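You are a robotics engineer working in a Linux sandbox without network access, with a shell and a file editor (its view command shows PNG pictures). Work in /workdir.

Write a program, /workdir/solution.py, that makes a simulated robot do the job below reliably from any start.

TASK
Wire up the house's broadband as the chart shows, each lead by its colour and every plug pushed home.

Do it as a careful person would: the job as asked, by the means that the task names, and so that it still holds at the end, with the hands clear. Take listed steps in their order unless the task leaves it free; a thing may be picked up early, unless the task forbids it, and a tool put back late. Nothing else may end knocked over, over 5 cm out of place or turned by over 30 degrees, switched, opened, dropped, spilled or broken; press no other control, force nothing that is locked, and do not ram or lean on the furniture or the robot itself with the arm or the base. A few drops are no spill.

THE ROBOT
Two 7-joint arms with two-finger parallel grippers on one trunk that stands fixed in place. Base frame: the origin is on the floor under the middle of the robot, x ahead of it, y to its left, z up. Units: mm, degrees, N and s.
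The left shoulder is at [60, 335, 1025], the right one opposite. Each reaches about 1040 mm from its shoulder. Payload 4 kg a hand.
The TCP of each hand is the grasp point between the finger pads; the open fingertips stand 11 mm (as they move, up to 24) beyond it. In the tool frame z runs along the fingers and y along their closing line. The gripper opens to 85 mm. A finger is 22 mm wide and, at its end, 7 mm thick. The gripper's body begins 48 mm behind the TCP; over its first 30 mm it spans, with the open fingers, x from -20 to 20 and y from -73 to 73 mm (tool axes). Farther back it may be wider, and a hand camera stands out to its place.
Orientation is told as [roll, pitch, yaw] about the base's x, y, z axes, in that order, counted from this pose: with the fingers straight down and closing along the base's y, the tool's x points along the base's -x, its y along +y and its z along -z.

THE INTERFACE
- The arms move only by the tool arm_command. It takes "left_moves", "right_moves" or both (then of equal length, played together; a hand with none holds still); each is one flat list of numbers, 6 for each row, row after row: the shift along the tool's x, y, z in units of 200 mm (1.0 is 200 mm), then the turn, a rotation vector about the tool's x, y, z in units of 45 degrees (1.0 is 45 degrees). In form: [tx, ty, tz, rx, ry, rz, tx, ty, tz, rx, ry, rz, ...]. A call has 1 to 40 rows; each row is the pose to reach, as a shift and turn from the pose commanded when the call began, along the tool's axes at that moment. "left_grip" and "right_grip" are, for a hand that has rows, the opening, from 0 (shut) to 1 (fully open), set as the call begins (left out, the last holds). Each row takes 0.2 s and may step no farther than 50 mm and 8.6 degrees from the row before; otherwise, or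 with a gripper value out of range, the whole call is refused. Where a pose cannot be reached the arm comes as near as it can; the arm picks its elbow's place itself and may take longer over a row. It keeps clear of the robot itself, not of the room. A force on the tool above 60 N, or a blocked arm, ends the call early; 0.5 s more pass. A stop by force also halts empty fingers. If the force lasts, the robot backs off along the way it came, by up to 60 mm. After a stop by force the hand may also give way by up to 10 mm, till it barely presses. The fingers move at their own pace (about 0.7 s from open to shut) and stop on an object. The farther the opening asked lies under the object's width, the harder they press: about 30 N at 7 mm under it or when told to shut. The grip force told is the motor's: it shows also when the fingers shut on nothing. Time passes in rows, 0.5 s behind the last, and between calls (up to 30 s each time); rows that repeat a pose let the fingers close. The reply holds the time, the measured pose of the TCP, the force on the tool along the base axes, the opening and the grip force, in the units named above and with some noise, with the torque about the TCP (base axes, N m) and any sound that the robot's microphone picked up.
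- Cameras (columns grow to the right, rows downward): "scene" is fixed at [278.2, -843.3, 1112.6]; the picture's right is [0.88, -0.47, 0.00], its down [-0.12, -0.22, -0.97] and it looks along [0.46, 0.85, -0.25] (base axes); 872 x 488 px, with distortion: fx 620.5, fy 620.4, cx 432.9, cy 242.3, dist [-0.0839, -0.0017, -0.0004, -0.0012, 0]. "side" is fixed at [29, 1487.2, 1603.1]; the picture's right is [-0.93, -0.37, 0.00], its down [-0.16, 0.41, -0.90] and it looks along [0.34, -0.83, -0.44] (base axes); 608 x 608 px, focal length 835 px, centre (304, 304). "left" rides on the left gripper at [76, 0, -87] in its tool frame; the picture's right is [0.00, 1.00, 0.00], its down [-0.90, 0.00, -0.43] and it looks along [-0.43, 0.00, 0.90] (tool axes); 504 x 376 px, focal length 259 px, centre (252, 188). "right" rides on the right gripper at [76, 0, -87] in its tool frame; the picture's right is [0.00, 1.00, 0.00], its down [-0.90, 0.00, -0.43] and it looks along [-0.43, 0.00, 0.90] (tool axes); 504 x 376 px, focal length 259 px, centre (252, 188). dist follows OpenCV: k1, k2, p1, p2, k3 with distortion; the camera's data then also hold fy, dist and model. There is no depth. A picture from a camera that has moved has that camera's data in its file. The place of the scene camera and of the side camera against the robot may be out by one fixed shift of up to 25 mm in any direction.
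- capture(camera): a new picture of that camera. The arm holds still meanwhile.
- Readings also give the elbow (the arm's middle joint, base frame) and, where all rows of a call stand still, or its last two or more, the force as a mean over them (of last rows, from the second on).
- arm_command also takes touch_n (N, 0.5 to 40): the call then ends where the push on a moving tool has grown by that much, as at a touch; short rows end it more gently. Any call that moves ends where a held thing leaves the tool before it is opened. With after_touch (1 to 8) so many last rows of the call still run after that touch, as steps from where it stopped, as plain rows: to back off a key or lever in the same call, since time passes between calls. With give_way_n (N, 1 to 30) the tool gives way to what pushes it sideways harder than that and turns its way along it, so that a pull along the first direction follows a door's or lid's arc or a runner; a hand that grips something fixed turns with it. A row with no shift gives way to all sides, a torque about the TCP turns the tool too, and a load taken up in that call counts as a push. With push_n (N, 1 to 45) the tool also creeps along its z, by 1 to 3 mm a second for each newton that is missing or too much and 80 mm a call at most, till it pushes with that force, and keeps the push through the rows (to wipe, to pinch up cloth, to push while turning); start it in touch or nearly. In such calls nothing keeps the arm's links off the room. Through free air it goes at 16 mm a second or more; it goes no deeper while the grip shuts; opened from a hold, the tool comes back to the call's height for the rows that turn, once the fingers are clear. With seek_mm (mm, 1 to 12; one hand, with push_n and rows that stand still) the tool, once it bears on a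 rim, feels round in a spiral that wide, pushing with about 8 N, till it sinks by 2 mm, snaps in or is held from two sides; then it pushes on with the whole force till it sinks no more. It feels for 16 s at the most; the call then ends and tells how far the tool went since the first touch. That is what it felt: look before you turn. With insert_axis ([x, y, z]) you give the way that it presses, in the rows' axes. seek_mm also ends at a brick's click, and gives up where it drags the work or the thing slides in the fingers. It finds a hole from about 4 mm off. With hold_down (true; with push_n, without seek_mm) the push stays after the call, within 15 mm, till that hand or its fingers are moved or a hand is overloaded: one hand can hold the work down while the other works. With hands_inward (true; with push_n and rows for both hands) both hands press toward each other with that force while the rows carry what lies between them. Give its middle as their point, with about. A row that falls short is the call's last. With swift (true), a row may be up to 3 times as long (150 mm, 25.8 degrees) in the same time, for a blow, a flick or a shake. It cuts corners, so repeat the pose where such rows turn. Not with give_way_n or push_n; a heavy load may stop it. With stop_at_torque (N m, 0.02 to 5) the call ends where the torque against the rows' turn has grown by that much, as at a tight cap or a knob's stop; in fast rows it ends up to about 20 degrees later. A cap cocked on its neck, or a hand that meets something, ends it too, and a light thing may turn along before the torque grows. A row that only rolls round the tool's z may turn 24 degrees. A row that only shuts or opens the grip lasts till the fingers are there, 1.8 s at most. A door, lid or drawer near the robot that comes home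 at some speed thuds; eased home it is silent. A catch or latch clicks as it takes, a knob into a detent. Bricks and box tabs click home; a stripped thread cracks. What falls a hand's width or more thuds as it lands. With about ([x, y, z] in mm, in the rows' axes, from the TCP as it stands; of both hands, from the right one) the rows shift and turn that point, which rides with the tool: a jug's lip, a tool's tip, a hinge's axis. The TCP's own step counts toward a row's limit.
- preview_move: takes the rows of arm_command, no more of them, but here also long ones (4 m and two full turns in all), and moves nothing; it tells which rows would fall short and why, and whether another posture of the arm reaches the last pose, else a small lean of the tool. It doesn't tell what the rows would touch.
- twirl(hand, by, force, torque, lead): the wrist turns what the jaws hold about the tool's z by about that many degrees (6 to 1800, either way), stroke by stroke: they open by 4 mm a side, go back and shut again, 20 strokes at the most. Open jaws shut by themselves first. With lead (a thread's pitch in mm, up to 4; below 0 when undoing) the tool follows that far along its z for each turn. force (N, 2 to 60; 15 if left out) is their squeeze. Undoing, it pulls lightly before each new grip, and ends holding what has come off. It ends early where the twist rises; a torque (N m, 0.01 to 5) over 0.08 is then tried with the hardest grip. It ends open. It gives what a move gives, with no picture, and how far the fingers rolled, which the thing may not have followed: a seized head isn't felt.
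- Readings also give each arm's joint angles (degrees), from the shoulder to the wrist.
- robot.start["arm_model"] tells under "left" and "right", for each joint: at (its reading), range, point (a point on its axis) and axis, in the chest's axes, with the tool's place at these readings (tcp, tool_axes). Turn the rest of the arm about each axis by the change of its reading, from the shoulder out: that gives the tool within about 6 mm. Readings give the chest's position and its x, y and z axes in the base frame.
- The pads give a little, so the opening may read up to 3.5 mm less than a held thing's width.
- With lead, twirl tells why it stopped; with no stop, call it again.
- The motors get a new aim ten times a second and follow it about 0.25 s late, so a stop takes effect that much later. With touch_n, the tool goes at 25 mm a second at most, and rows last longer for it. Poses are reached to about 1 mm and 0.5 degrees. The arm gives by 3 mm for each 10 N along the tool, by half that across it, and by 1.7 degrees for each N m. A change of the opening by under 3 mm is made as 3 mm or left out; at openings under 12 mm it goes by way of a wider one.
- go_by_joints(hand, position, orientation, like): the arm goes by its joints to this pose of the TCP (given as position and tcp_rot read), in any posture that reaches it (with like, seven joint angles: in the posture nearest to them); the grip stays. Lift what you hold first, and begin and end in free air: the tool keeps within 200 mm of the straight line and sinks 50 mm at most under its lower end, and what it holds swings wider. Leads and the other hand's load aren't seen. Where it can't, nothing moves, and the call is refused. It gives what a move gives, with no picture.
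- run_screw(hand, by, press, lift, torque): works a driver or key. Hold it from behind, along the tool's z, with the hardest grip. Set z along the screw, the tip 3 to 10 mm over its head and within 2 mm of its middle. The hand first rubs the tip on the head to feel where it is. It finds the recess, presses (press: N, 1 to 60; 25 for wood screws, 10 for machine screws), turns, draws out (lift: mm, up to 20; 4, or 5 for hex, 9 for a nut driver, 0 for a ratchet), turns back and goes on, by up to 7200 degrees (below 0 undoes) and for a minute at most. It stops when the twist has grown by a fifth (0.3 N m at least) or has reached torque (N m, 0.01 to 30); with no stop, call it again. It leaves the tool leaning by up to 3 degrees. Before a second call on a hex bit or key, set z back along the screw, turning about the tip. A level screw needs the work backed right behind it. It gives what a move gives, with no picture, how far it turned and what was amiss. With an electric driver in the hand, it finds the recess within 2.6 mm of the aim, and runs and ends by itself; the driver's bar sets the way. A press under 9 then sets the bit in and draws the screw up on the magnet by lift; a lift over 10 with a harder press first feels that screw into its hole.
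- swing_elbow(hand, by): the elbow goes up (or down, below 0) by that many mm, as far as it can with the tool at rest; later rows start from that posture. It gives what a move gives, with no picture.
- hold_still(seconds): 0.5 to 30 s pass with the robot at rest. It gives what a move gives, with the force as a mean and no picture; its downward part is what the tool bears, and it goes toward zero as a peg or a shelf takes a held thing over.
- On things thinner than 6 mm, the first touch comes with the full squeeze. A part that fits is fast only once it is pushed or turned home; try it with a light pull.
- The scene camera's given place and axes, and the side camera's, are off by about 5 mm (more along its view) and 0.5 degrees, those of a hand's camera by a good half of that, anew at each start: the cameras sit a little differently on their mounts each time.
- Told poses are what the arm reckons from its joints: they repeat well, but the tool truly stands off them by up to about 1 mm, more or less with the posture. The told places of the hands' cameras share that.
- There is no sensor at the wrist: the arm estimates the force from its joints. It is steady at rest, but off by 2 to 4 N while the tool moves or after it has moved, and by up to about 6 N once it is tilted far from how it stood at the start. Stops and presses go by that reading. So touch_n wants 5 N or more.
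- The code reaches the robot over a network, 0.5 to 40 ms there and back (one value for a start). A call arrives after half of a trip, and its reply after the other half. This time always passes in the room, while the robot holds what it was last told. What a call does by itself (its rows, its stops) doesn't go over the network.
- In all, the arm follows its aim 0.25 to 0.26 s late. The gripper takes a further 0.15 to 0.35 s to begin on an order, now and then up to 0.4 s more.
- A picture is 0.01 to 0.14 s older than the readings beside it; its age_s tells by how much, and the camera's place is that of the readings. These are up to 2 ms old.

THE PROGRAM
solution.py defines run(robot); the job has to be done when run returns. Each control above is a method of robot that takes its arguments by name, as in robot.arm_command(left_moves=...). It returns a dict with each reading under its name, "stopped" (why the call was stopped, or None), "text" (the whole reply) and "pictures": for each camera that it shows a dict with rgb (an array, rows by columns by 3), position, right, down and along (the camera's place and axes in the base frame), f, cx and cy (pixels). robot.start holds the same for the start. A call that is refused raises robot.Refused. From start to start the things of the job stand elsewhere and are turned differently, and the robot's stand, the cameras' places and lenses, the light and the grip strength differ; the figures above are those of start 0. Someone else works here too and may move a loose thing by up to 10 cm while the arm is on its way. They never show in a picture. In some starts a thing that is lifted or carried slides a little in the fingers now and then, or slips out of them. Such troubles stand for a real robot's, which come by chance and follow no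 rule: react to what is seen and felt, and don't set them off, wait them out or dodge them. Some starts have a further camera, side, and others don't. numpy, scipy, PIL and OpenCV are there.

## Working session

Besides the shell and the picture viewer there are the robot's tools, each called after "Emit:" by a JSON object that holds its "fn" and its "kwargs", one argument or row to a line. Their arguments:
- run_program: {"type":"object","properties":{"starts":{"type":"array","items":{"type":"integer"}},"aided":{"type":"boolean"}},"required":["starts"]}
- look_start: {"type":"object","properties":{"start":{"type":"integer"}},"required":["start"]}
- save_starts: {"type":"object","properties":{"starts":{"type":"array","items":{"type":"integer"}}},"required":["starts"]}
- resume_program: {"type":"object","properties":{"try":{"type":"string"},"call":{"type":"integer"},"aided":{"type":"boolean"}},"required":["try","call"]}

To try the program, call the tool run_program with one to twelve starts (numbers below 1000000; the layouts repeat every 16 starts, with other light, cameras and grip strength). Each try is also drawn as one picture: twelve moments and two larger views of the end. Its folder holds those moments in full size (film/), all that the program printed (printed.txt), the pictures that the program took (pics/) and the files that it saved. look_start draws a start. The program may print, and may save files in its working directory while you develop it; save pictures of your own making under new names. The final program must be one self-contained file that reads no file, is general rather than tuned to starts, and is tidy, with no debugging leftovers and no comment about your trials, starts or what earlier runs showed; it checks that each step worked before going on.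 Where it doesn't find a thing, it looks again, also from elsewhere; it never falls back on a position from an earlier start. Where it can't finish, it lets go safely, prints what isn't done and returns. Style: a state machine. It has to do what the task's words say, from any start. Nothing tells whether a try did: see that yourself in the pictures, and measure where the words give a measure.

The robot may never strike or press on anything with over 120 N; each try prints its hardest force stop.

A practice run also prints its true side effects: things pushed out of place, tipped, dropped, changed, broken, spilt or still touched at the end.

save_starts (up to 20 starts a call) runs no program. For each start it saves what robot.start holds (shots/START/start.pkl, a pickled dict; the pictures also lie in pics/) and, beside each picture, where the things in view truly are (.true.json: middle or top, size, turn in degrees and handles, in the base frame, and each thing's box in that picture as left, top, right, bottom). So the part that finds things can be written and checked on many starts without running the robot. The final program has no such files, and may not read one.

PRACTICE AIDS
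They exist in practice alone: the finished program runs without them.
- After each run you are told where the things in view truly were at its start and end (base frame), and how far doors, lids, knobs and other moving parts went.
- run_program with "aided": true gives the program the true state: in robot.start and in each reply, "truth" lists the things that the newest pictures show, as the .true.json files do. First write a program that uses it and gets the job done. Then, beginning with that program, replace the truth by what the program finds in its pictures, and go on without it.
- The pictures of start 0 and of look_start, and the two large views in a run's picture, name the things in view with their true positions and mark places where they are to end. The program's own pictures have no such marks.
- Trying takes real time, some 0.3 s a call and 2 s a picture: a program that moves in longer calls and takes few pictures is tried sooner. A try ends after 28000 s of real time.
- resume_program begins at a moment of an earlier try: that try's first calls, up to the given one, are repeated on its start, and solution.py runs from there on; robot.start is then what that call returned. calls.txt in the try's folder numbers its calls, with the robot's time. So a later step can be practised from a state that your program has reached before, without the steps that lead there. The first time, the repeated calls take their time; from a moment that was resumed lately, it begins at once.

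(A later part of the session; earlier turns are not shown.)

View /workdir/view/scene0.png

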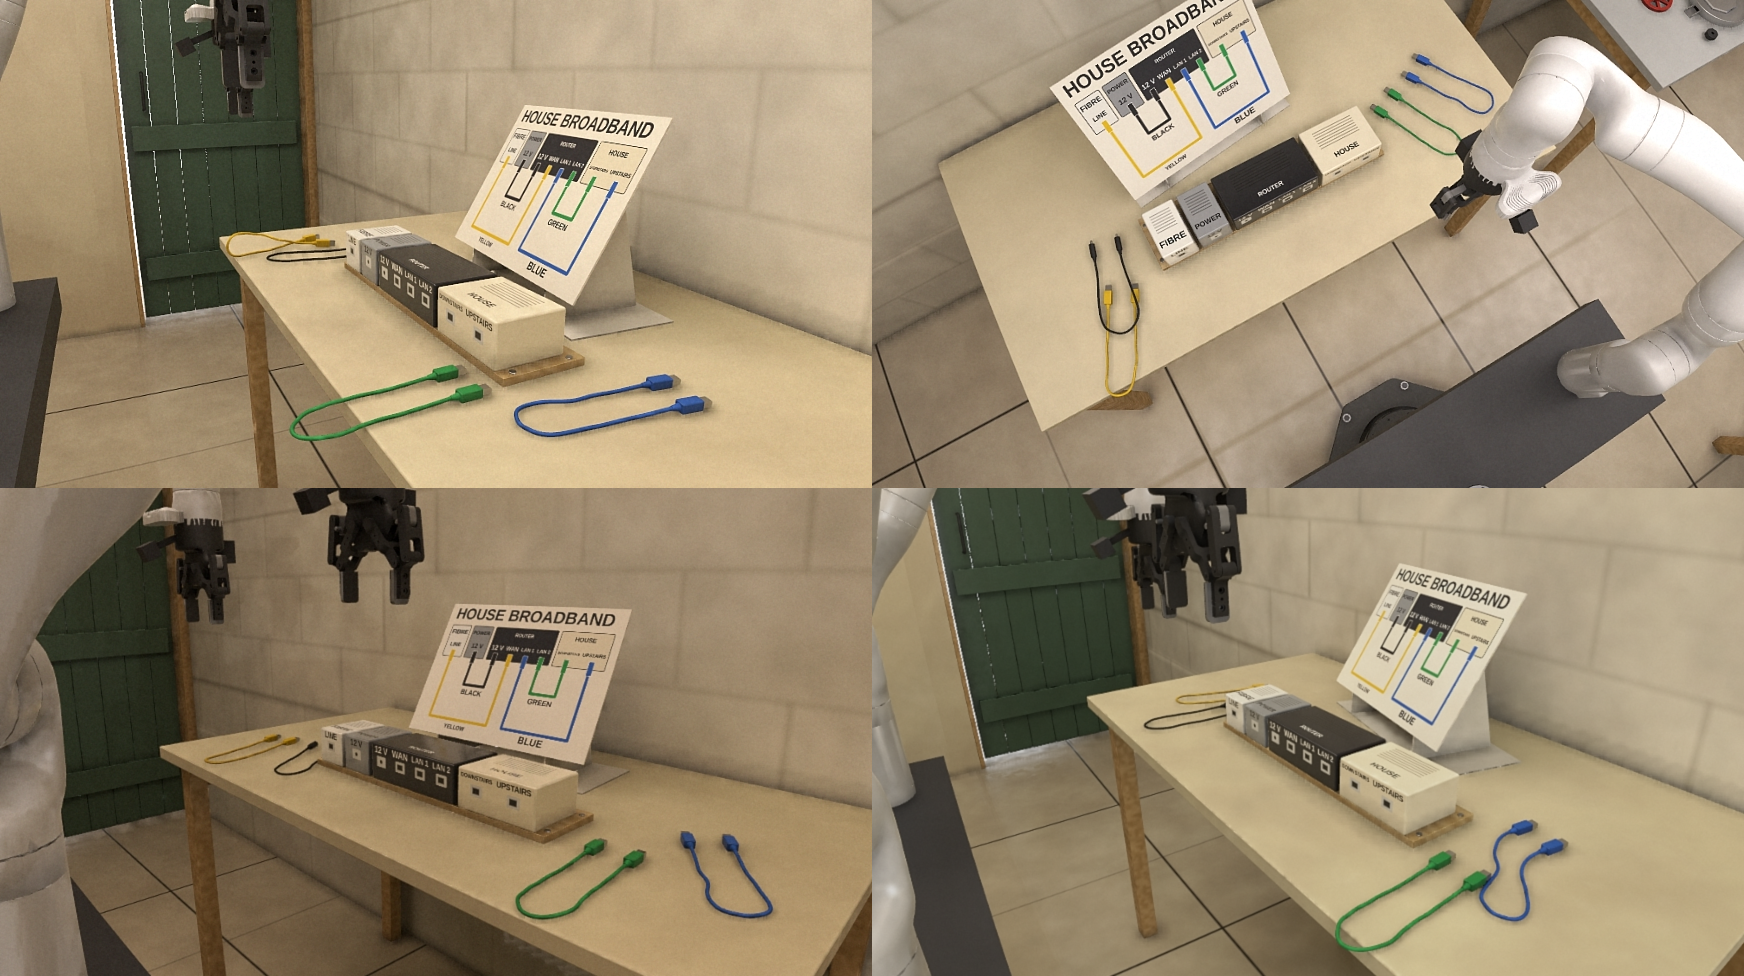

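View /workdir/view/scene1.png

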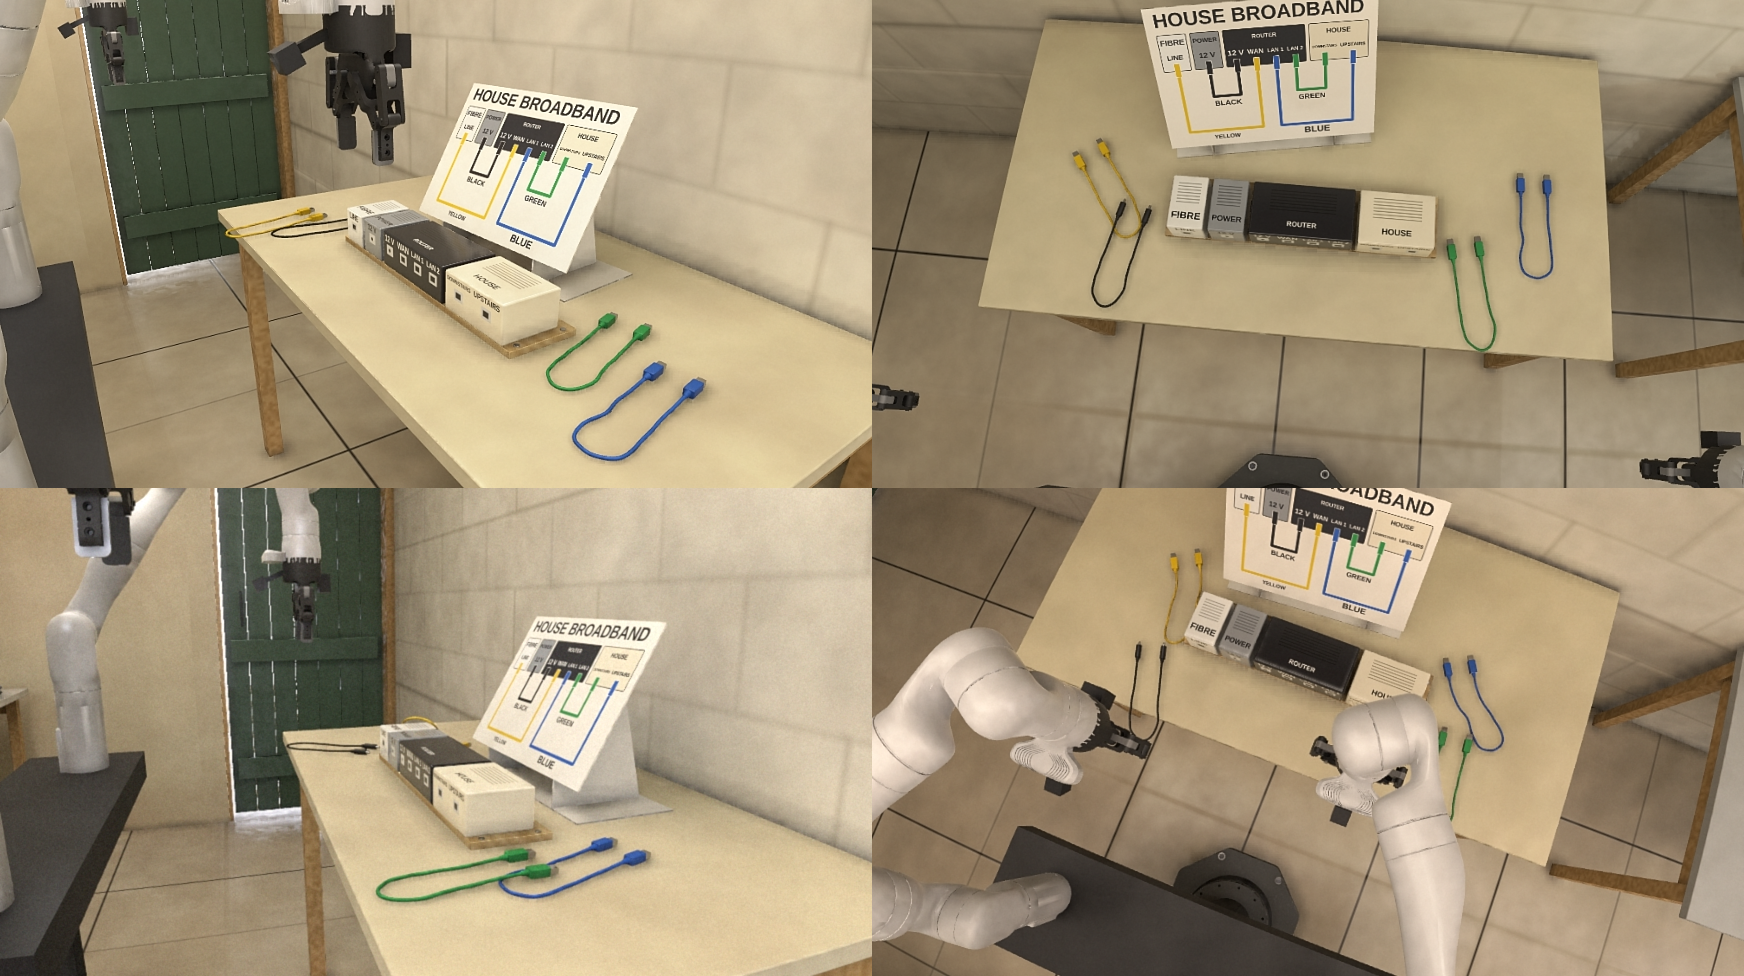

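View /workdir/view/scene2.png

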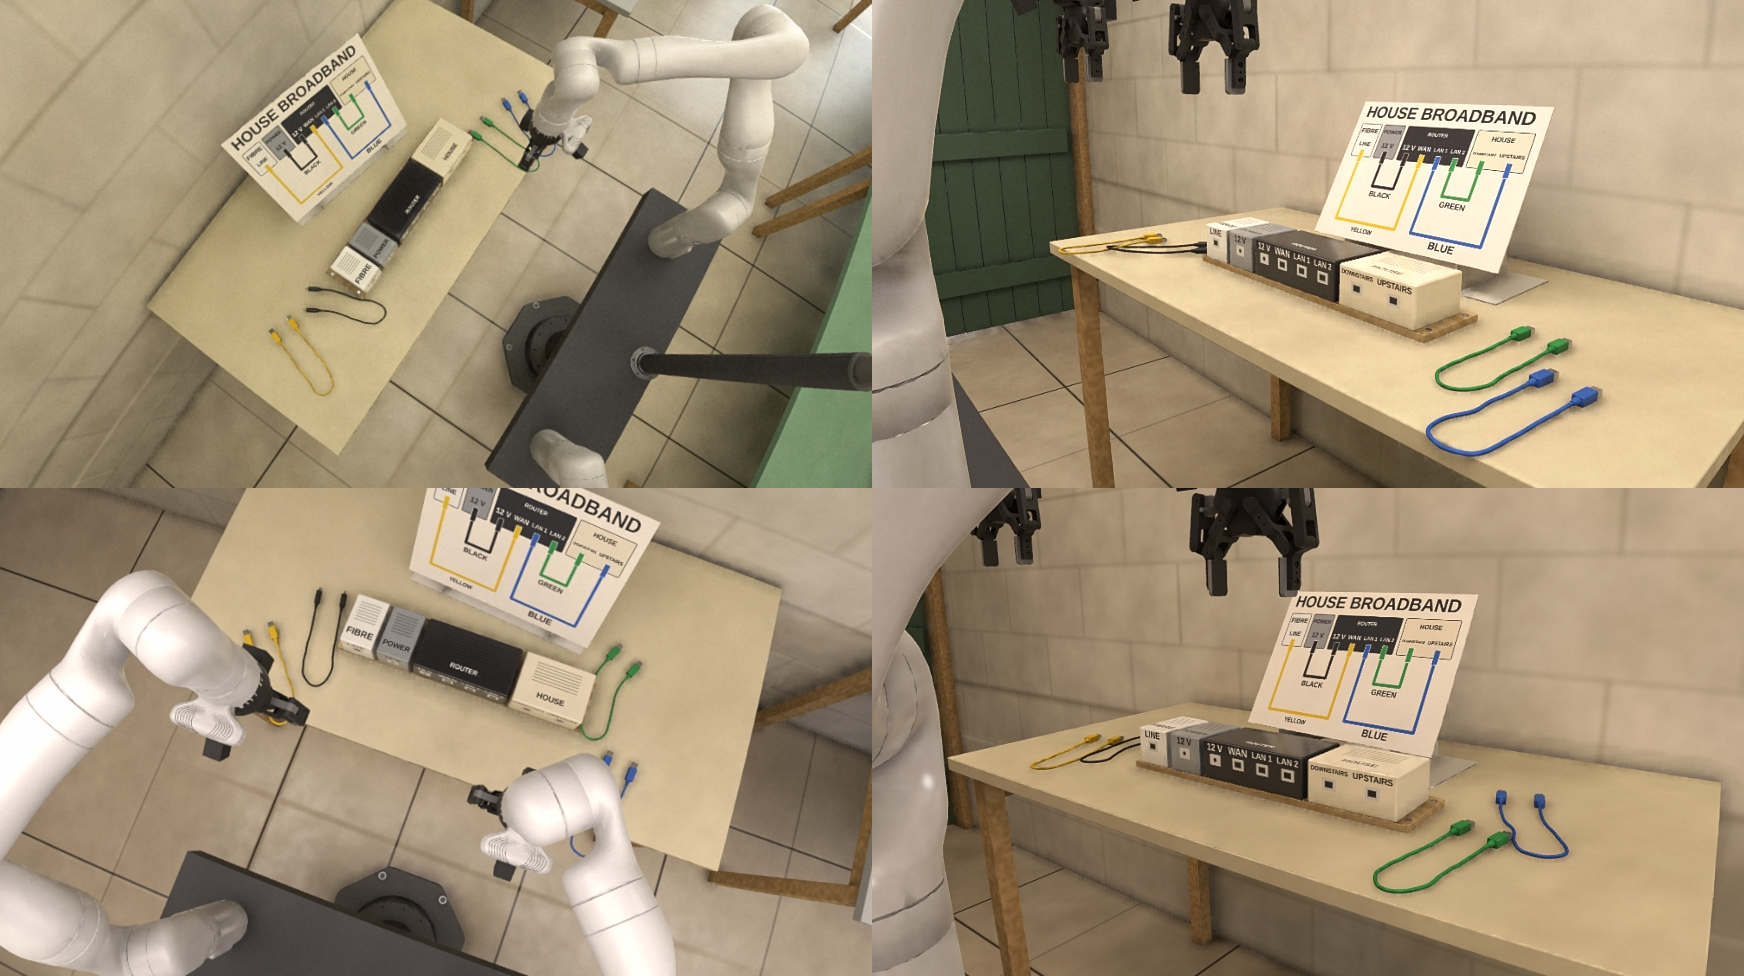

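View /workdir/view/scene3.png

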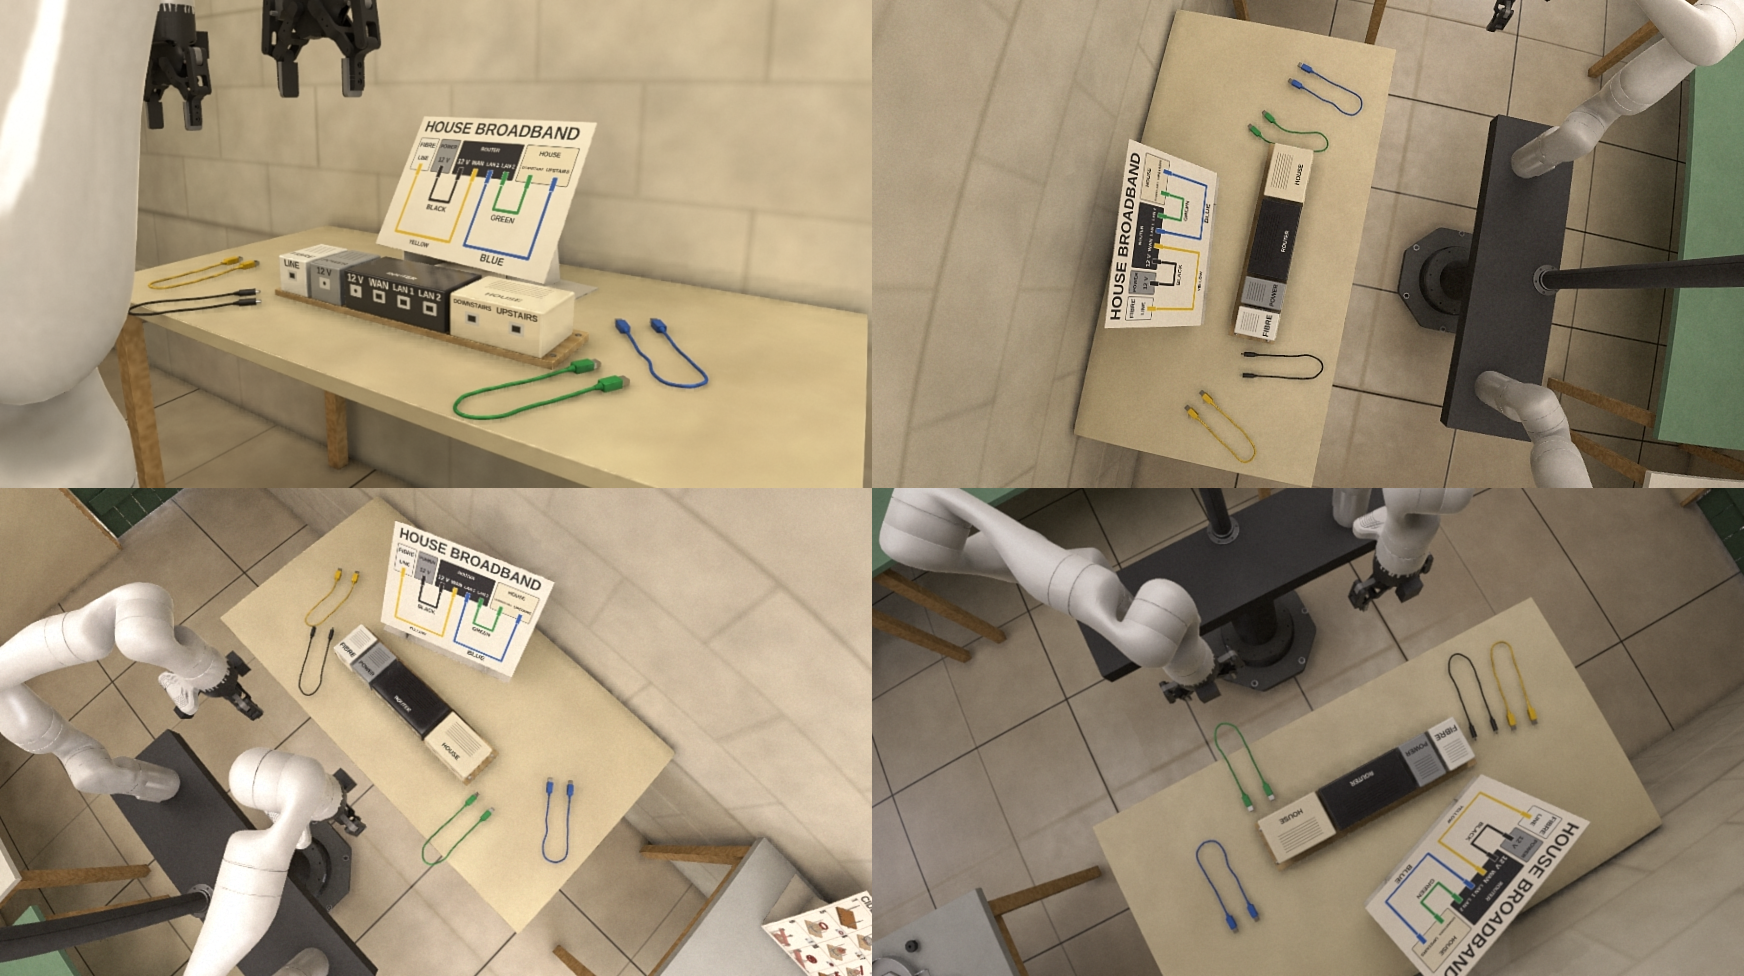

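```bash
cd /workdir; python3 -c "
import json,glob,pickle
names=set()
for i in range(16):
    th={}
    for f in glob.glob(f'shots/{i}/pics/*.true.json'):
        for t in json.load(open(f))['things']:
            names.add(t['name'])
            th[(t['name'],tuple(t['centre']))]=t
    d=pickle.load(open(f'shots/{i}/start.pkl','rb'))
    print('---',i,d['left_position'],d['left_tcp_rot'],d['right_position'],d['right_tcp_rot'],d['chest position'], d['pictures']['left']['f'],d['pictures']['left']['rgb'].shape)
    print('  '+' | '.join(f\"{k[0][:3]} {[int(x) for x in k[1]]} y{int(t['yaw'])} t{t.get('tilt')} z{int(t['foot_top_z'][1]-t['foot_top_z'][0])}\" for k,t in sorted(th.items()) if 'plug' in k[0]))
print(names)
"
```

```text
--- 0 [490.8, 233.6, 1055.8] [0.1, 0.0, -0.1] [412.0, -205.0, 1106.7] [0.0, -0.1, -0.2] [0.0, 0.0, 1024.7] 259.4 (376, 504, 3)
  bla [747, 325, 746] y-107 t90 z13 | bla [765, 380, 746] y-106 t90 z13 | blu [841, -429, 746] y-102 t90 z13 | blu [853, -372, 746] y-102 t90 z13 | gre [633, -284, 746] y-90 t90 z13 | gre [633, -226, 746] y-90 t90 z13 | yel [680, 505, 748] y-157 t90 z16 | yel [694, 447, 749] y-5 t84 z21
--- 1 [293.5, 588.6, 1083.5] [0.0, 0.0, 0.0] [428.9, -165.7, 1125.8] [0.0, 0.0, 0.0] [-0.0, 0.2, 1024.8] 259.4 (376, 504, 3)
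  bla [785, 391, 746] y-103 t90 z13 | bla [798, 447, 746] y-103 t90 z13 | blu [821, -395, 746] y-59 t90 z13 | blu [851, -445, 746] y-59 t90 z13 | gre [779, -279, 746] y-66 t90 z13 | gre [803, -333, 746] y-66 t90 z13 | yel [662, 406, 746] y-115 t90 z13 | yel [687, 458, 746] y-115 t90 z13
--- 2 [441.7, 127.3, 1046.2] [0.0, 0.0, -0.1] [469.8, -273.5, 1083.1] [0.0, 0.0, -0.1] [-0.1, -0.0, 1024.7] 259.4 (376, 504, 3)
  bla [747, 294, 746] y-58 t90 z13 | bla [778, 245, 746] y-58 t90 z13 | blu [826, -525, 746] y-56 t90 z13 | blu [858, -574, 746] y-56 t90 z13 | gre [712, -443, 746] y-87 t90 z13 | gre [714, -501, 746] y-88 t90 z13 | yel [715, 417, 746] y-74 t90 z13 | yel [731, 361, 746] y-74 t90 z13
--- 3 [516.7, 167.5, 1031.1] [0.0, 0.0, 0.0] [404.3, -218.5, 1106.5] [-0.1, -0.2, -0.1] [-0.1, -0.1, 1024.9] 259.4 (376, 504, 3)
  bla [742, 317, 746] y-99 t90 z13 | bla [751, 374, 746] y-99 t90 z13 | blu [838, -402, 746] y-99 t90 z13 | blu [847, -345, 746] y-99 t90 z13 | gre [685, -329, 746] y-87 t90 z13 | gre [688, -387, 746] y-87 t90 z13 | yel [852, 387, 746] y-109 t90 z13 | yel [871, 442, 746] y-109 t90 z13
--- 4 [312.3, 570.0, 1082.1] [0.0, 0.0, 0.0] [481.8, -253.0, 1064.4] [0.0, -0.3, -0.1] [0.0, 0.1, 1024.8] 259.4 (376, 504, 3)
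  bla [753, 330, 746] y-102 t90 z13 | bla [765, 387, 746] y-102 t90 z13 | blu [824, -419, 746] y-79 t90 z13 | blu [835, -476, 746] y-79 t90 z13 | gre [879, -281, 746] y-73 t90 z13 | gre [896, -336, 746] y-73 t90 z13 | yel [674, 500, 746] y-81 t90 z13 | yel [682, 443, 746] y-81 t90 z13
--- 5 [312.2, 570.2, 1090.3] [0.0, 0.0, 0.0] [311.4, -570.5, 1086.0] [0.0, 0.0, 0.0] [0.1, 0.1, 1024.9] 259.4 (376, 504, 3)
  bla [721, 325, 746] y-101 t90 z13 | bla [731, 382, 747] y-101 t88 z14 | blu [859, -457, 746] y-88 t90 z13 | blu [861, -515, 746] y-88 t90 z13 | gre [699, -312, 746] y-79 t90 z13 | gre [710, -369, 746] y-79 t90 z13 | yel [831, 490, 746] y-54 t90 z13 | yel [865, 443, 746] y-54 t90 z13
--- 6 [518.3, 163.5, 1019.8] [0.0, 0.0, 0.0] [291.6, -588.9, 1124.1] [0.0, 0.0, -0.1] [0.1, -0.0, 1024.8] 259.4 (376, 504, 3)
  bla [649, 278, 746] y-126 t90 z13 | bla [684, 325, 746] y-126 t90 z13 | blu [863, -384, 746] y-74 t90 z13 | blu [878, -440, 746] y-74 t90 z13 | gre [730, -380, 746] y-86 t90 z13 | gre [733, -437, 747] y-87 t87 z16 | yel [864, 309, 746] y-56 t90 z13 | yel [897, 261, 746] y-56 t90 z13
--- 7 [418.0, 190.6, 1101.2] [0.0, 0.0, 0.1] [516.4, -168.2, 1038.4] [0.0, 0.0, 0.0] [-0.1, 0.1, 1024.9] 259.4 (376, 504, 3)
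  bla [626, 370, 746] y-73 t90 z13 | bla [643, 315, 746] y-73 t90 z13 | blu [841, -304, 746] y-62 t90 z13 | blu [868, -356, 746] y-62 t90 z13 | gre [685, -343, 746] y-85 t90 z13 | gre [690, -401, 746] y-85 t90 z13 | yel [857, 382, 746] y-58 t90 z13 | yel [888, 333, 746] y-58 t90 z13
--- 8 [312.8, 570.2, 1067.6] [0.0, 0.0, -0.1] [497.9, -217.1, 1017.0] [0.0, 0.0, 0.0] [0.2, -0.1, 1024.9] 259.4 (376, 504, 3)
  bla [781, 383, 746] y-58 t90 z13 | bla [812, 334, 746] y-58 t90 z13 | blu [637, -497, 746] y-119 t90 z13 | blu [665, -447, 746] y-119 t90 z13 | gre [684, -363, 746] y-94 t90 z13 | gre [688, -305, 746] y-94 t90 z13 | yel [803, 442, 746] y-107 t90 z13 | yel [820, 497, 746] y-107 t90 z13
--- 9 [420.1, 186.1, 1098.7] [0.0, 0.1, 0.1] [432.8, -154.0, 1081.6] [0.0, 0.0, 0.1] [0.2, -0.1, 1024.9] 259.4 (376, 504, 3)
  bla [714, 330, 746] y-127 t90 z15 | bla [746, 372, 746] y-125 t90 z15 | blu [684, -507, 746] y-98 t90 z13 | blu [692, -449, 746] y-98 t90 z13 | gre [799, -416, 746] y-93 t90 z13 | gre [802, -358, 746] y-93 t90 z13 | yel [679, 473, 747] y-92 t86 z17 | yel [691, 517, 746] y-101 t90 z13
--- 10 [462.2, 284.7, 1103.4] [-0.2, -0.1, -0.2] [447.4, -109.3, 1036.1] [0.0, 0.0, -0.1] [0.1, 0.1, 1024.8] 259.4 (376, 504, 3)
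  bla [779, 417, 746] y-79 t90 z13 | bla [790, 360, 746] y-79 t90 z13 | blu [634, -360, 746] y-96 t90 z13 | blu [640, -302, 746] y-96 t90 z13 | gre [859, -303, 746] y-114 t90 z13 | gre [882, -250, 746] y-114 t90 z13 | yel [630, 524, 746] y-51 t90 z13 | yel [667, 479, 746] y-51 t90 z13
--- 11 [439.8, 134.4, 1116.5] [0.0, -0.1, 0.0] [448.6, -308.0, 1074.7] [0.0, -0.1, -0.1] [0.1, -0.1, 1024.8] 259.4 (376, 504, 3)
  bla [816, 263, 746] y-125 t90 z13 | bla [849, 311, 746] y-125 t90 z13 | blu [881, -447, 746] y-74 t90 z13 | blu [897, -502, 746] y-74 t90 z13 | gre [717, -496, 746] y-102 t90 z13 | gre [729, -439, 746] y-102 t90 z13 | yel [751, 405, 746] y-72 t90 z13 | yel [769, 350, 746] y-72 t90 z13
--- 12 [442.7, 126.0, 1071.2] [0.0, -0.1, -0.1] [426.8, -170.6, 1112.3] [0.0, 0.0, -0.1] [-0.1, -0.1, 1024.7] 259.4 (376, 504, 3)
  bla [614, 223, 746] y-128 t90 z13 | bla [649, 268, 746] y-128 t90 z13 | blu [879, -360, 746] y-55 t90 z13 | blu [913, -407, 746] y-55 t90 z13 | gre [675, -415, 746] y-121 t90 z13 | gre [705, -365, 746] y-121 t90 z13 | yel [773, 422, 746] y-91 t90 z13 | yel [774, 480, 746] y-91 t90 z13
--- 13 [375.6, 679.7, 1031.7] [0.0, 0.0, 0.0] [327.2, -550.6, 1079.9] [0.0, 0.0, 0.0] [-0.1, -0.1, 1024.6] 259.4 (376, 504, 3)
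  bla [734, 428, 746] y-81 t90 z13 | bla [743, 371, 746] y-81 t90 z13 | blu [756, -479, 746] y-108 t90 z13 | blu [774, -424, 746] y-108 t90 z13 | gre [831, -307, 746] y-123 t90 z13 | gre [863, -258, 746] y-123 t90 z13 | yel [834, 512, 746] y-123 t90 z13 | yel [865, 561, 746] y-123 t90 z13
--- 14 [434.3, 150.8, 1109.1] [0.0, 0.0, 0.0] [435.0, -147.4, 1113.6] [0.0, 0.1, -0.2] [0.1, -0.0, 1024.8] 259.4 (376, 504, 3)
  bla [683, 386, 747] y-54 t90 z13 | bla [717, 339, 746] y-54 t90 z13 | blu [845, -445, 746] y-52 t90 z13 | blu [880, -491, 746] y-52 t90 z13 | gre [662, -374, 746] y-91 t90 z13 | gre [664, -316, 746] y-91 t90 z13 | yel [872, 487, 746] y-56 t90 z13 | yel [905, 439, 746] y-56 t90 z13
--- 15 [431.7, 158.7, 1125.3] [0.0, 0.0, 0.0] [416.7, -195.6, 1072.4] [0.1, -0.1, -0.1] [-0.1, -0.0, 1024.8] 259.4 (376, 504, 3)
  bla [738, 313, 746] y-101 t90 z13 | bla [749, 370, 746] y-101 t90 z13 | blu [867, -380, 746] y-89 t90 z13 | blu [868, -438, 746] y-89 t90 z13 | gre [626, -271, 746] y-90 t90 z13 | gre [626, -213, 746] y-90 t90 z13 | yel [761, 416, 746] y-104 t90 z13 | yel [775, 472, 746] y-104 t90 z13
{'black lead', 'green lead', 'blue plug', 'green plug', 'blue lead', 'yellow plug', 'yellow lead', 'black plug'}
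```

```bash
cd /workdir
cat > lib0.py <<'EOF'
import numpy as np, time
from scipy.spatial.transform import Rotation as Rot
R0=np.diag([-1.,1,-1])
def rpy(r,p,y): return Rot.from_euler('xyz',[r,p,y],degrees=True).as_matrix()@R0
class Rob:
    def __init__(s,robot): s.r=robot; s.last=robot.start
    def pose(s,h): return np.array(s.last[h+'_position'],float), rpy(*s.last[h+'_tcp_rot'])
    def rows(s,h,p,R,step=40,ang=7.5,hold=0):
        p0,Ra=s.pose(h)
        d=Ra.T@(np.array(p,float)-p0); w=Rot.from_matrix(Ra.T@R).as_rotvec(degrees=True)
        n=int(max(1,np.ceil(np.linalg.norm(d)/step),np.ceil(np.linalg.norm(w)/ang)))
        rows=[np.r_[d*k/n/200,w*k/n/45] for k in range(1,n+1)]
        rows+= [rows[-1]]*hold
        return [float(x) for r in rows for x in r]
    def go(s,h,p,R,step=40,ang=7.5,hold=0,grip=None,**kw):
        a={h+'_moves':s.rows(h,p,R,step,ang,hold)}
        if grip is not None: a[h+'_grip']=grip
        t=time.time()
        s.last=s.r.arm_command(**a,**kw)
        L=s.last
        print(h,'go',np.round(p,1),'->',L[h+'_position'],L[h+'_tcp_rot'],'F',L[h+'_force'],'w',L[h+'_grip_width'],L[h+'_grip_force'],'stop',L['stopped'],'t',L['time_s'],'pics',list(L.get('pictures',{})),'real %.1f'%(time.time()-t))
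        return L
    def cap(s,c):
        t=time.time()
        r=s.r.capture(camera=c)
        print('cap',c,'real %.1f'%(time.time()-t))
        return r
EOF
cat lib0.py > solution.py; cat >> solution.py <<'EOF'
def run(robot):
    b=Rob(robot)
    L=b.go('right',[620,-100,950],rpy(0,0,0)); print(L['text'])
    r=b.cap('right'); print(r['text'], list(r.keys()))
    b.go('right',[640,-120,800],rpy(0,-30,0)); b.cap('right')
    b.go('right',[660,-20,800],rpy(0,-30,0)); b.cap('right')
    b.go('right',[660,80,800],rpy(0,-30,0)); b.cap('right')
    b.go('right',[660,180,800],rpy(0,-30,0)); b.cap('right')
    b.go('right',[660,0,850],rpy(0,0,0)); b.cap('right')
    b.go('right',[650,-255,800],rpy(0,0,0)); b.cap('right')
    b.go('right',[660,-255,775],rpy(0,0,90)); b.cap('right')
    b.go('right',[660,-255,775],rpy(0,0,0)); b.cap('right')
    b.go('right',[660,-255,950],rpy(0,0,0))
    b.go('left',[740,350,900],rpy(0,0,0)); b.cap('left')
    b.go('left',[770,350,780],rpy(0,0,0)); b.cap('left')
    b.go('left',[700,470,790],rpy(0,0,0)); b.cap('left')
EOF
```

```text
(no output)
```

Emit:
{"fn": "run_program", "kwargs": {
  "starts": [0],
  "aided": true
}}

```text
start 0: the program ran to its end; ended at 24 s after 25 calls; force stops 0; side effects: none; picture: runs/002_start0/film.png
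truly, at the start (base frame, mm): yellow lead middle [571.0, 457.0, 760.0]; yellow plug middle [680.0, 505.0, 748.0], turned -157.0 degrees; yellow plug middle [694.0, 447.0, 749.0], turned -5.0 degrees; black lead middle [643.0, 387.0, 743.0]; black plug middle [765.0, 380.0, 746.0], turned -106.0 degrees; black plug middle [747.0, 325.0, 746.0], turned -107.0 degrees; blue lead middle [729.0, -376.0, 743.0]; blue plug middle [853.0, -372.0, 746.0], turned -102.0 degrees; blue plug middle [841.0, -429.0, 746.0], turned -102.0 degrees; green lead middle [513.0, -255.0, 742.0]; green plug middle [633.0, -226.0, 746.0], turned -90.0 degrees; green plug middle [633.0, -284.0, 746.0], turned -90.0 degrees
truly, at the end (base frame, mm): yellow lead middle [571.0, 457.0, 760.0]; yellow plug middle [680.0, 505.0, 748.0], turned -157.0 degrees; yellow plug middle [694.0, 447.0, 749.0], turned -5.0 degrees; black lead middle [643.0, 387.0, 743.0]; black plug middle [765.0, 380.0, 746.0], turned -106.0 degrees; black plug middle [747.0, 325.0, 746.0], turned -107.0 degrees; blue lead middle [729.0, -376.0, 743.0]; blue plug middle [853.0, -372.0, 746.0], turned -102.0 degrees; blue plug middle [841.0, -429.0, 746.0], turned -102.0 degrees; green lead middle [513.0, -255.0, 742.0]; green plug middle [633.0, -226.0, 746.0], turned -90.0 degrees; green plug middle [633.0, -284.0, 746.0], turned -90.0 degrees; wiring chart middle [964.0, -13.0, 898.0], turned -96.0 degrees
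orce: [-0.7, -0.3, 0.6]
left_moment: [0.05, -0.1, 0.04]
left_grip_width: 85.2
left_grip_force: 0.1
left_joint angles: [-2.4, 19.9, -21.5, 81.9, 7.3, 79.6, 160.8]
left_elbow: [201.0, 342.2, 1421.1]
right_position: [619.8, -99.3, 948.9]
right_tcp_rot: [-0.1, 0.1, -0.2]
right_force: [2.4, 1.2, -0.8]
right_moment: [-0.08, 0.21, -0.02]
right_grip_width: 85.2
right_grip_force: 0.1
right_joint angles: [2.9, 54.1, -52.8, 55.2, 40.3, 86.3, 135.9]
right_elbow: [397.9, -321.0, 1276.1]
right joints allow a turn about the tool's z of: [350.0, -40.0]
chest position: [0.0, 0.0, 1024.7]
chest axes: [[1.0, 0.0, 0.0], [0.0, 1.0, 0.0], [0.0, 0.0, 1.0]]
cap right real 0.6
taken ['stopped', 'text', 'taken', 'truth', 'pictures']
right go [ 640 -120  800] -> [640.3, -120.2, 801.2] [0.3, -30.1, 0.0] F [1.2, -1.2, -0.4] w 85.2 0.0 stop None t 3.9 pics [] real 2.5
cap right real 0.7
right go [660 -20 800] -> [659.8, -19.7, 799.3] [-0.1, -29.7, 0.1] F [1.4, -1.9, -1.9] w 85.2 0.0 stop None t 5.0 pics [] real 2.2
cap right real 0.8
right go [660  80 800] -> [659.9, 79.7, 799.8] [-0.3, -30.1, 0.2] F [2.3, -1.9, -0.1] w 85.2 0.0 stop None t 6.2 pics [] real 2.1
cap right real 0.4
right go [660 180 800] -> [661.1, 129.6, 801.1] [-0.1, -30.2, 0.3] F [2.4, -0.5, -1.7] w 85.2 0.0 stop None t 7.8 pics [] real 2.7
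cap right real 0.4
right go [660   0 850] -> [659.1, 0.3, 848.7] [0.3, 0.1, -0.3] F [2.5, -1.7, -1.5] w 85.2 0.2 stop None t 10.1 pics [] real 3.7
cap right real 0.9
right go [ 650 -255  800] -> [649.7, -255.2, 800.3] [0.3, -0.1, 0.3] F [1.1, -0.8, -0.1] w 85.2 0.0 stop None t 12.1 pics [] real 3.3
cap right real 0.5
right go [ 660 -255  775] -> [654.9, -255.7, 787.2] [-0.1, 0.1, 44.1] F [1.6, 0.1, -1.7] w 85.2 0.2 stop None t 14.6 pics [] real 4.0
cap right real 0.5
right go [ 660 -255  775] -> [659.9, -255.3, 775.5] [-0.1, -0.1, -0.3] F [1.2, -0.5, -2.1] w 85.2 0.1 stop None t 16.3 pics [] real 2.6
cap right real 0.7
right go [ 660 -255  950] -> [659.3, -254.1, 950.7] [0.0, -0.1, -0.1] F [2.8, 0.2, -2.0] w 85.2 0.0 stop None t 18.0 pics [] real 2.8
left go [740 350 900] -> [739.4, 350.7, 899.9] [0.0, 0.2, -0.1] F [-0.4, -1.2, 2.4] w 85.2 0.1 stop None t 20.1 pics [] real 3.5
cap left real 0.5
left go [770 350 780] -> [771.3, 349.8, 780.9] [0.1, 0.0, -0.1] F [1.1, 0.6, 1.5] w 85.2 0.0 stop None t 21.5 pics [] real 2.4
cap left real 1.0
left go [700 470 790] -> [699.4, 468.5, 788.1] [-0.1, -0.2, 0.2] F [-0.7, 1.1, 0.2] w 85.2 0.1 stop None t 23.5 pics [] real 3.9
cap left real 0.6
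```

```bash
cd /workdir; ls runs/002_start0 runs/002_start0/pics | head -60; cat runs/002_start0/calls.txt | head -5 | cut -c1-300; cat > mont.py <<'EOF'
import sys
from PIL import Image, ImageDraw
def mont(files,out,cols=3,scale=1.0,crop=None):
    ims=[]
    for f in files:
        i=Image.open(f).convert('RGB')
        if crop: i=i.crop(crop)
        if scale!=1: i=i.resize((int(i.size[0]*scale),int(i.size[1]*scale)),Image.LANCZOS)
        ImageDraw.Draw(i).text((3,3),f.split('/')[-1],fill=(255,0,0)); ims.append(i)
    W=max(i.size[0] for i in ims);H=max(i.size[1] for i in ims)
    rows=(len(ims)+cols-1)//cols
    m=Image.new('RGB',(cols*W,rows*H))
    for k,i in enumerate(ims): m.paste(i,((k%cols)*W,(k//cols)*H))
    m.save(out)
if __name__=='__main__':
    crop=None
    a=sys.argv[1:]
    if a[0].startswith('crop='): crop=tuple(map(int,a[0][5:].split(','))); a=a[1:]
    mont(a[3:],a[0],int(a[1]),float(a[2]),crop)
EOF
python3 mont.py view/a.png 3 1.2 $(ls runs/002_start0/pics/*.png | grep -v 000_)
```

```text
runs/002_start0:
calls.txt
film
film.png
pics
printed.txt
solution.py

runs/002_start0/pics:
000_left.json
000_left.png
000_right.json
000_right.png
000_scene.json
000_scene.png
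000_side.json
000_side.png
002_right.json
002_right.png
004_right.json
004_right.png
007_right.json
007_right.png
009_right.json
009_right.png
011_right.json
011_right.png
014_right.json
014_right.png
016_right.json
016_right.png
018_right.json
018_right.png
021_right.json
021_right.png
024_left.json
024_left.png
027_left.json
027_left.png
029_left.json
029_left.png
1 2.2 s arm_command
2 2.2 s capture
3 3.9 s arm_command
4 3.9 s capture
5 5.0 s arm_command
```

View /workdir/view/a.png

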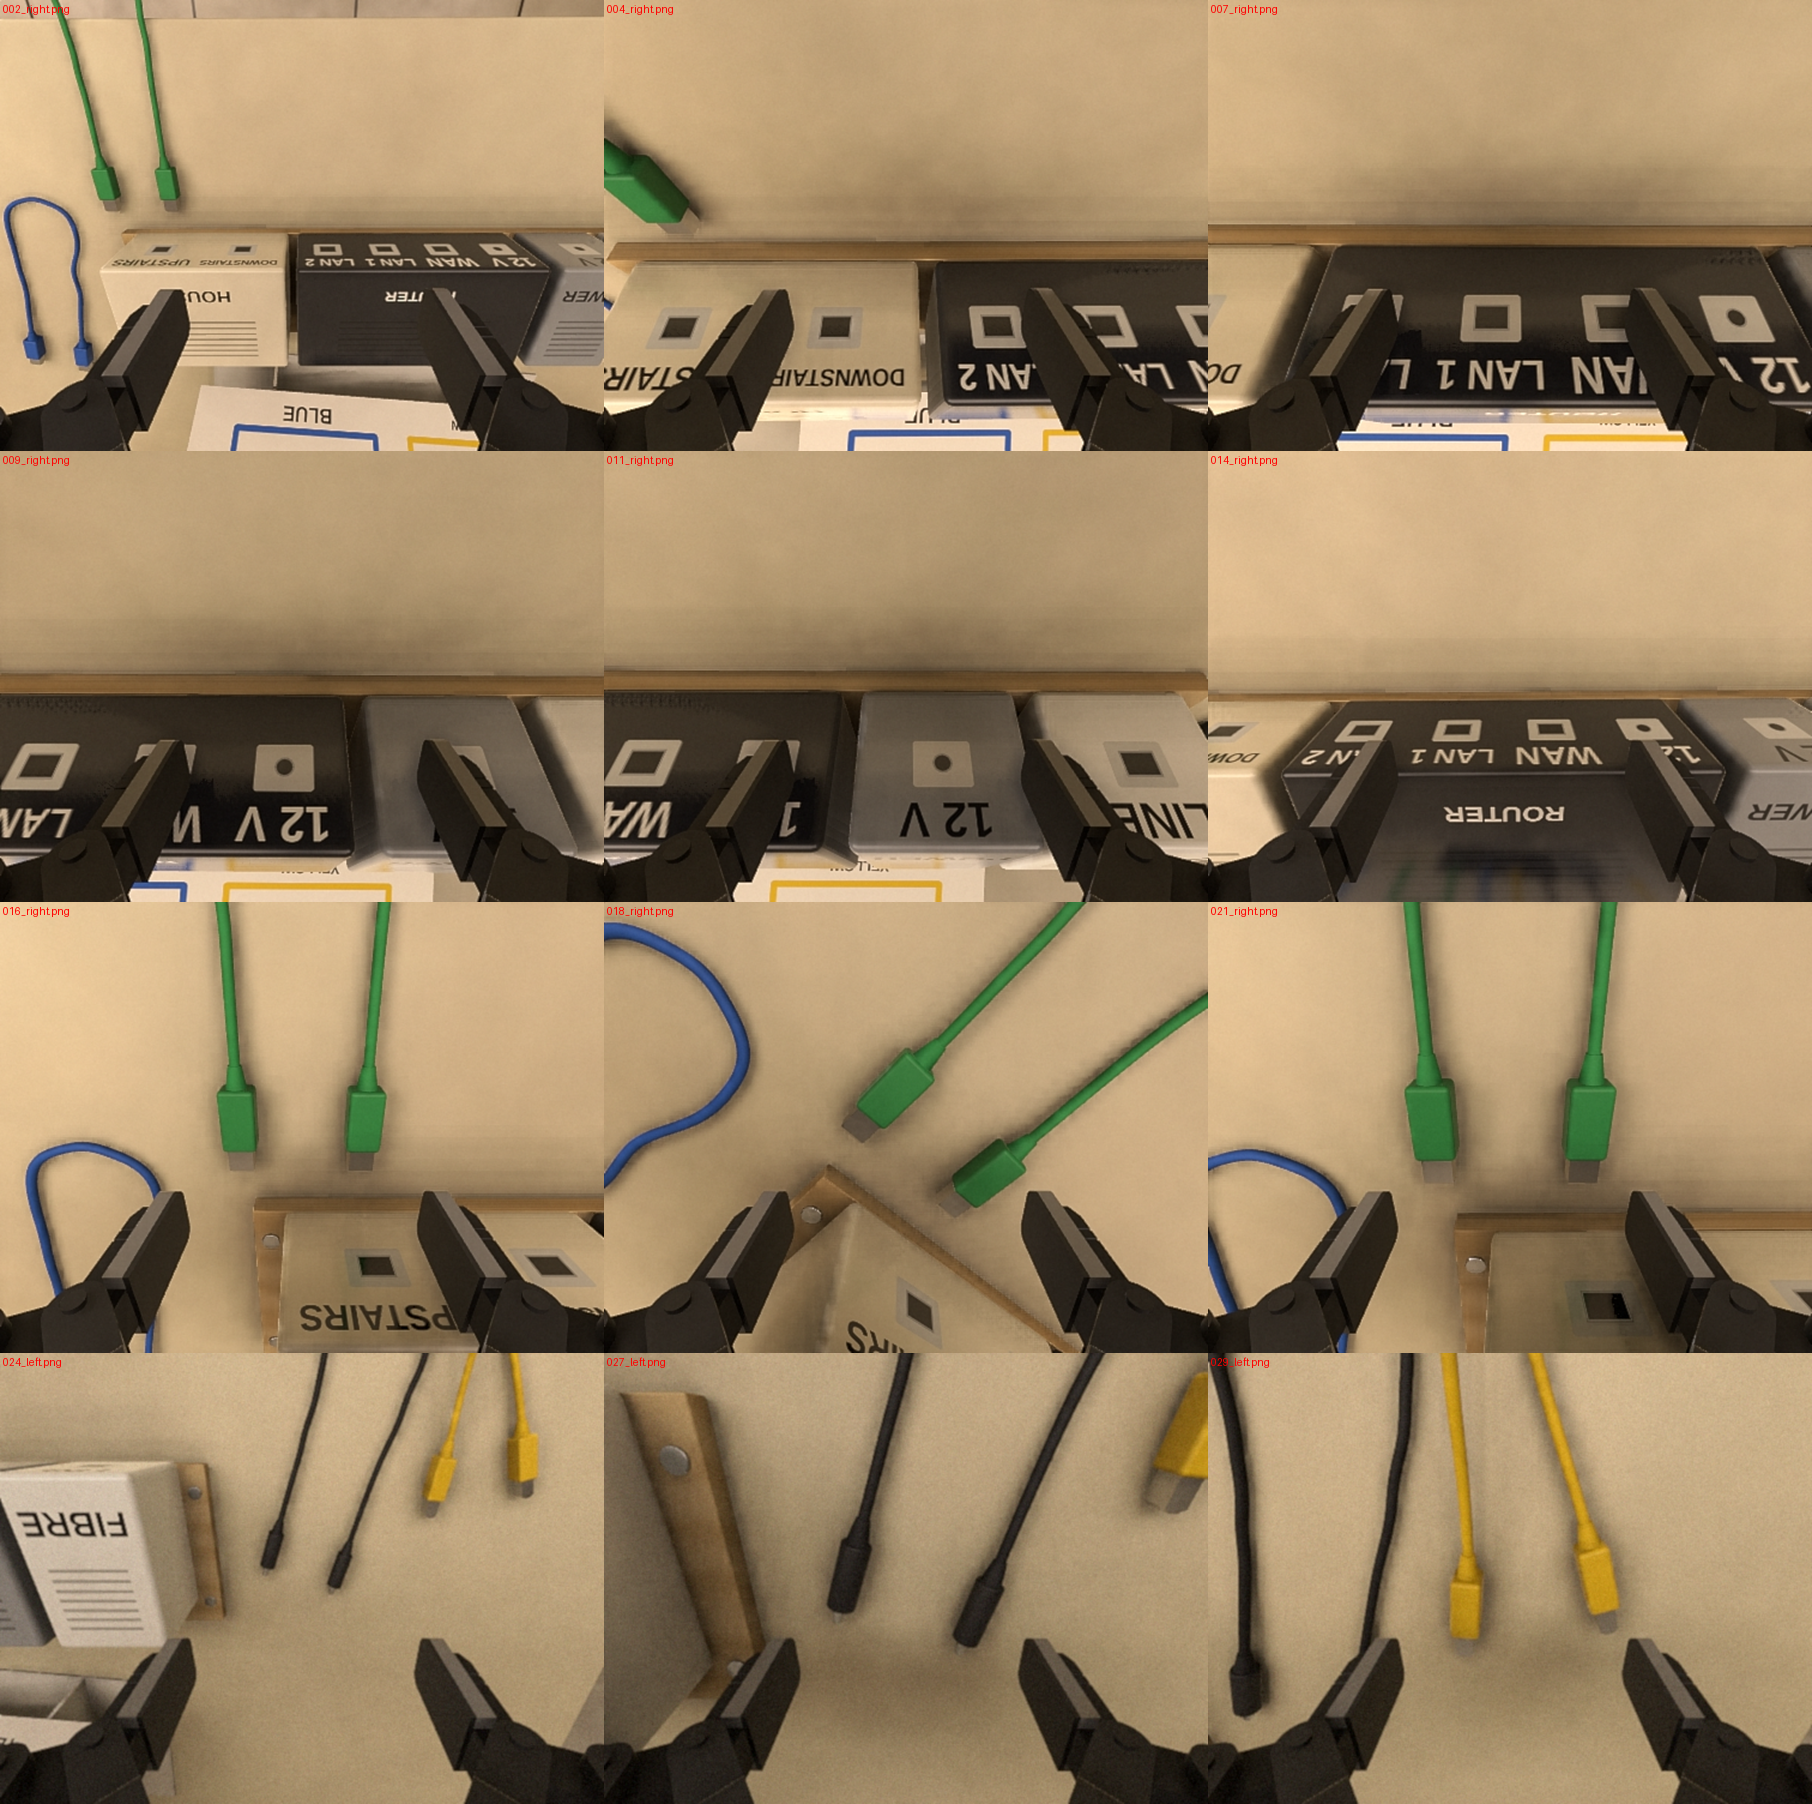

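```bash
cd /workdir; python3 - <<'EOF'
from PIL import Image
d='runs/002_start0/pics/'
c=[('021_right',(150,110,350,260)),('018_right',(180,110,380,280)),('027_left',(170,140,370,290)),('029_left',(180,130,380,280)),('007_right',(180,200,380,330)),('011_right',(220,200,504,330))]
m=Image.new('RGB',(1600,1650))
for k,(n,b) in enumerate(c):
    i=Image.open(d+n+'.png').crop(b); s=min(800/i.size[0],550/i.size[1]); i=i.resize((int(i.size[0]*s),int(i.size[1]*s)),Image.BICUBIC)
    m.paste(i,((k%2)*800,(k//2)*550))
m.save('view/a.png')
EOF
cat runs/002_start0/pics/007_right.json
```

```text
{"position": [550.1, -19.7, 836.8], "right": [-0.0006, 1.0, -0.0034], "down": [0.5696, 0.0032, 0.8218], "along": [0.8218, -0.0014, -0.5696], "f": 259.4, "cx": 252.0, "cy": 188.0, "age_s": 0.031}
```

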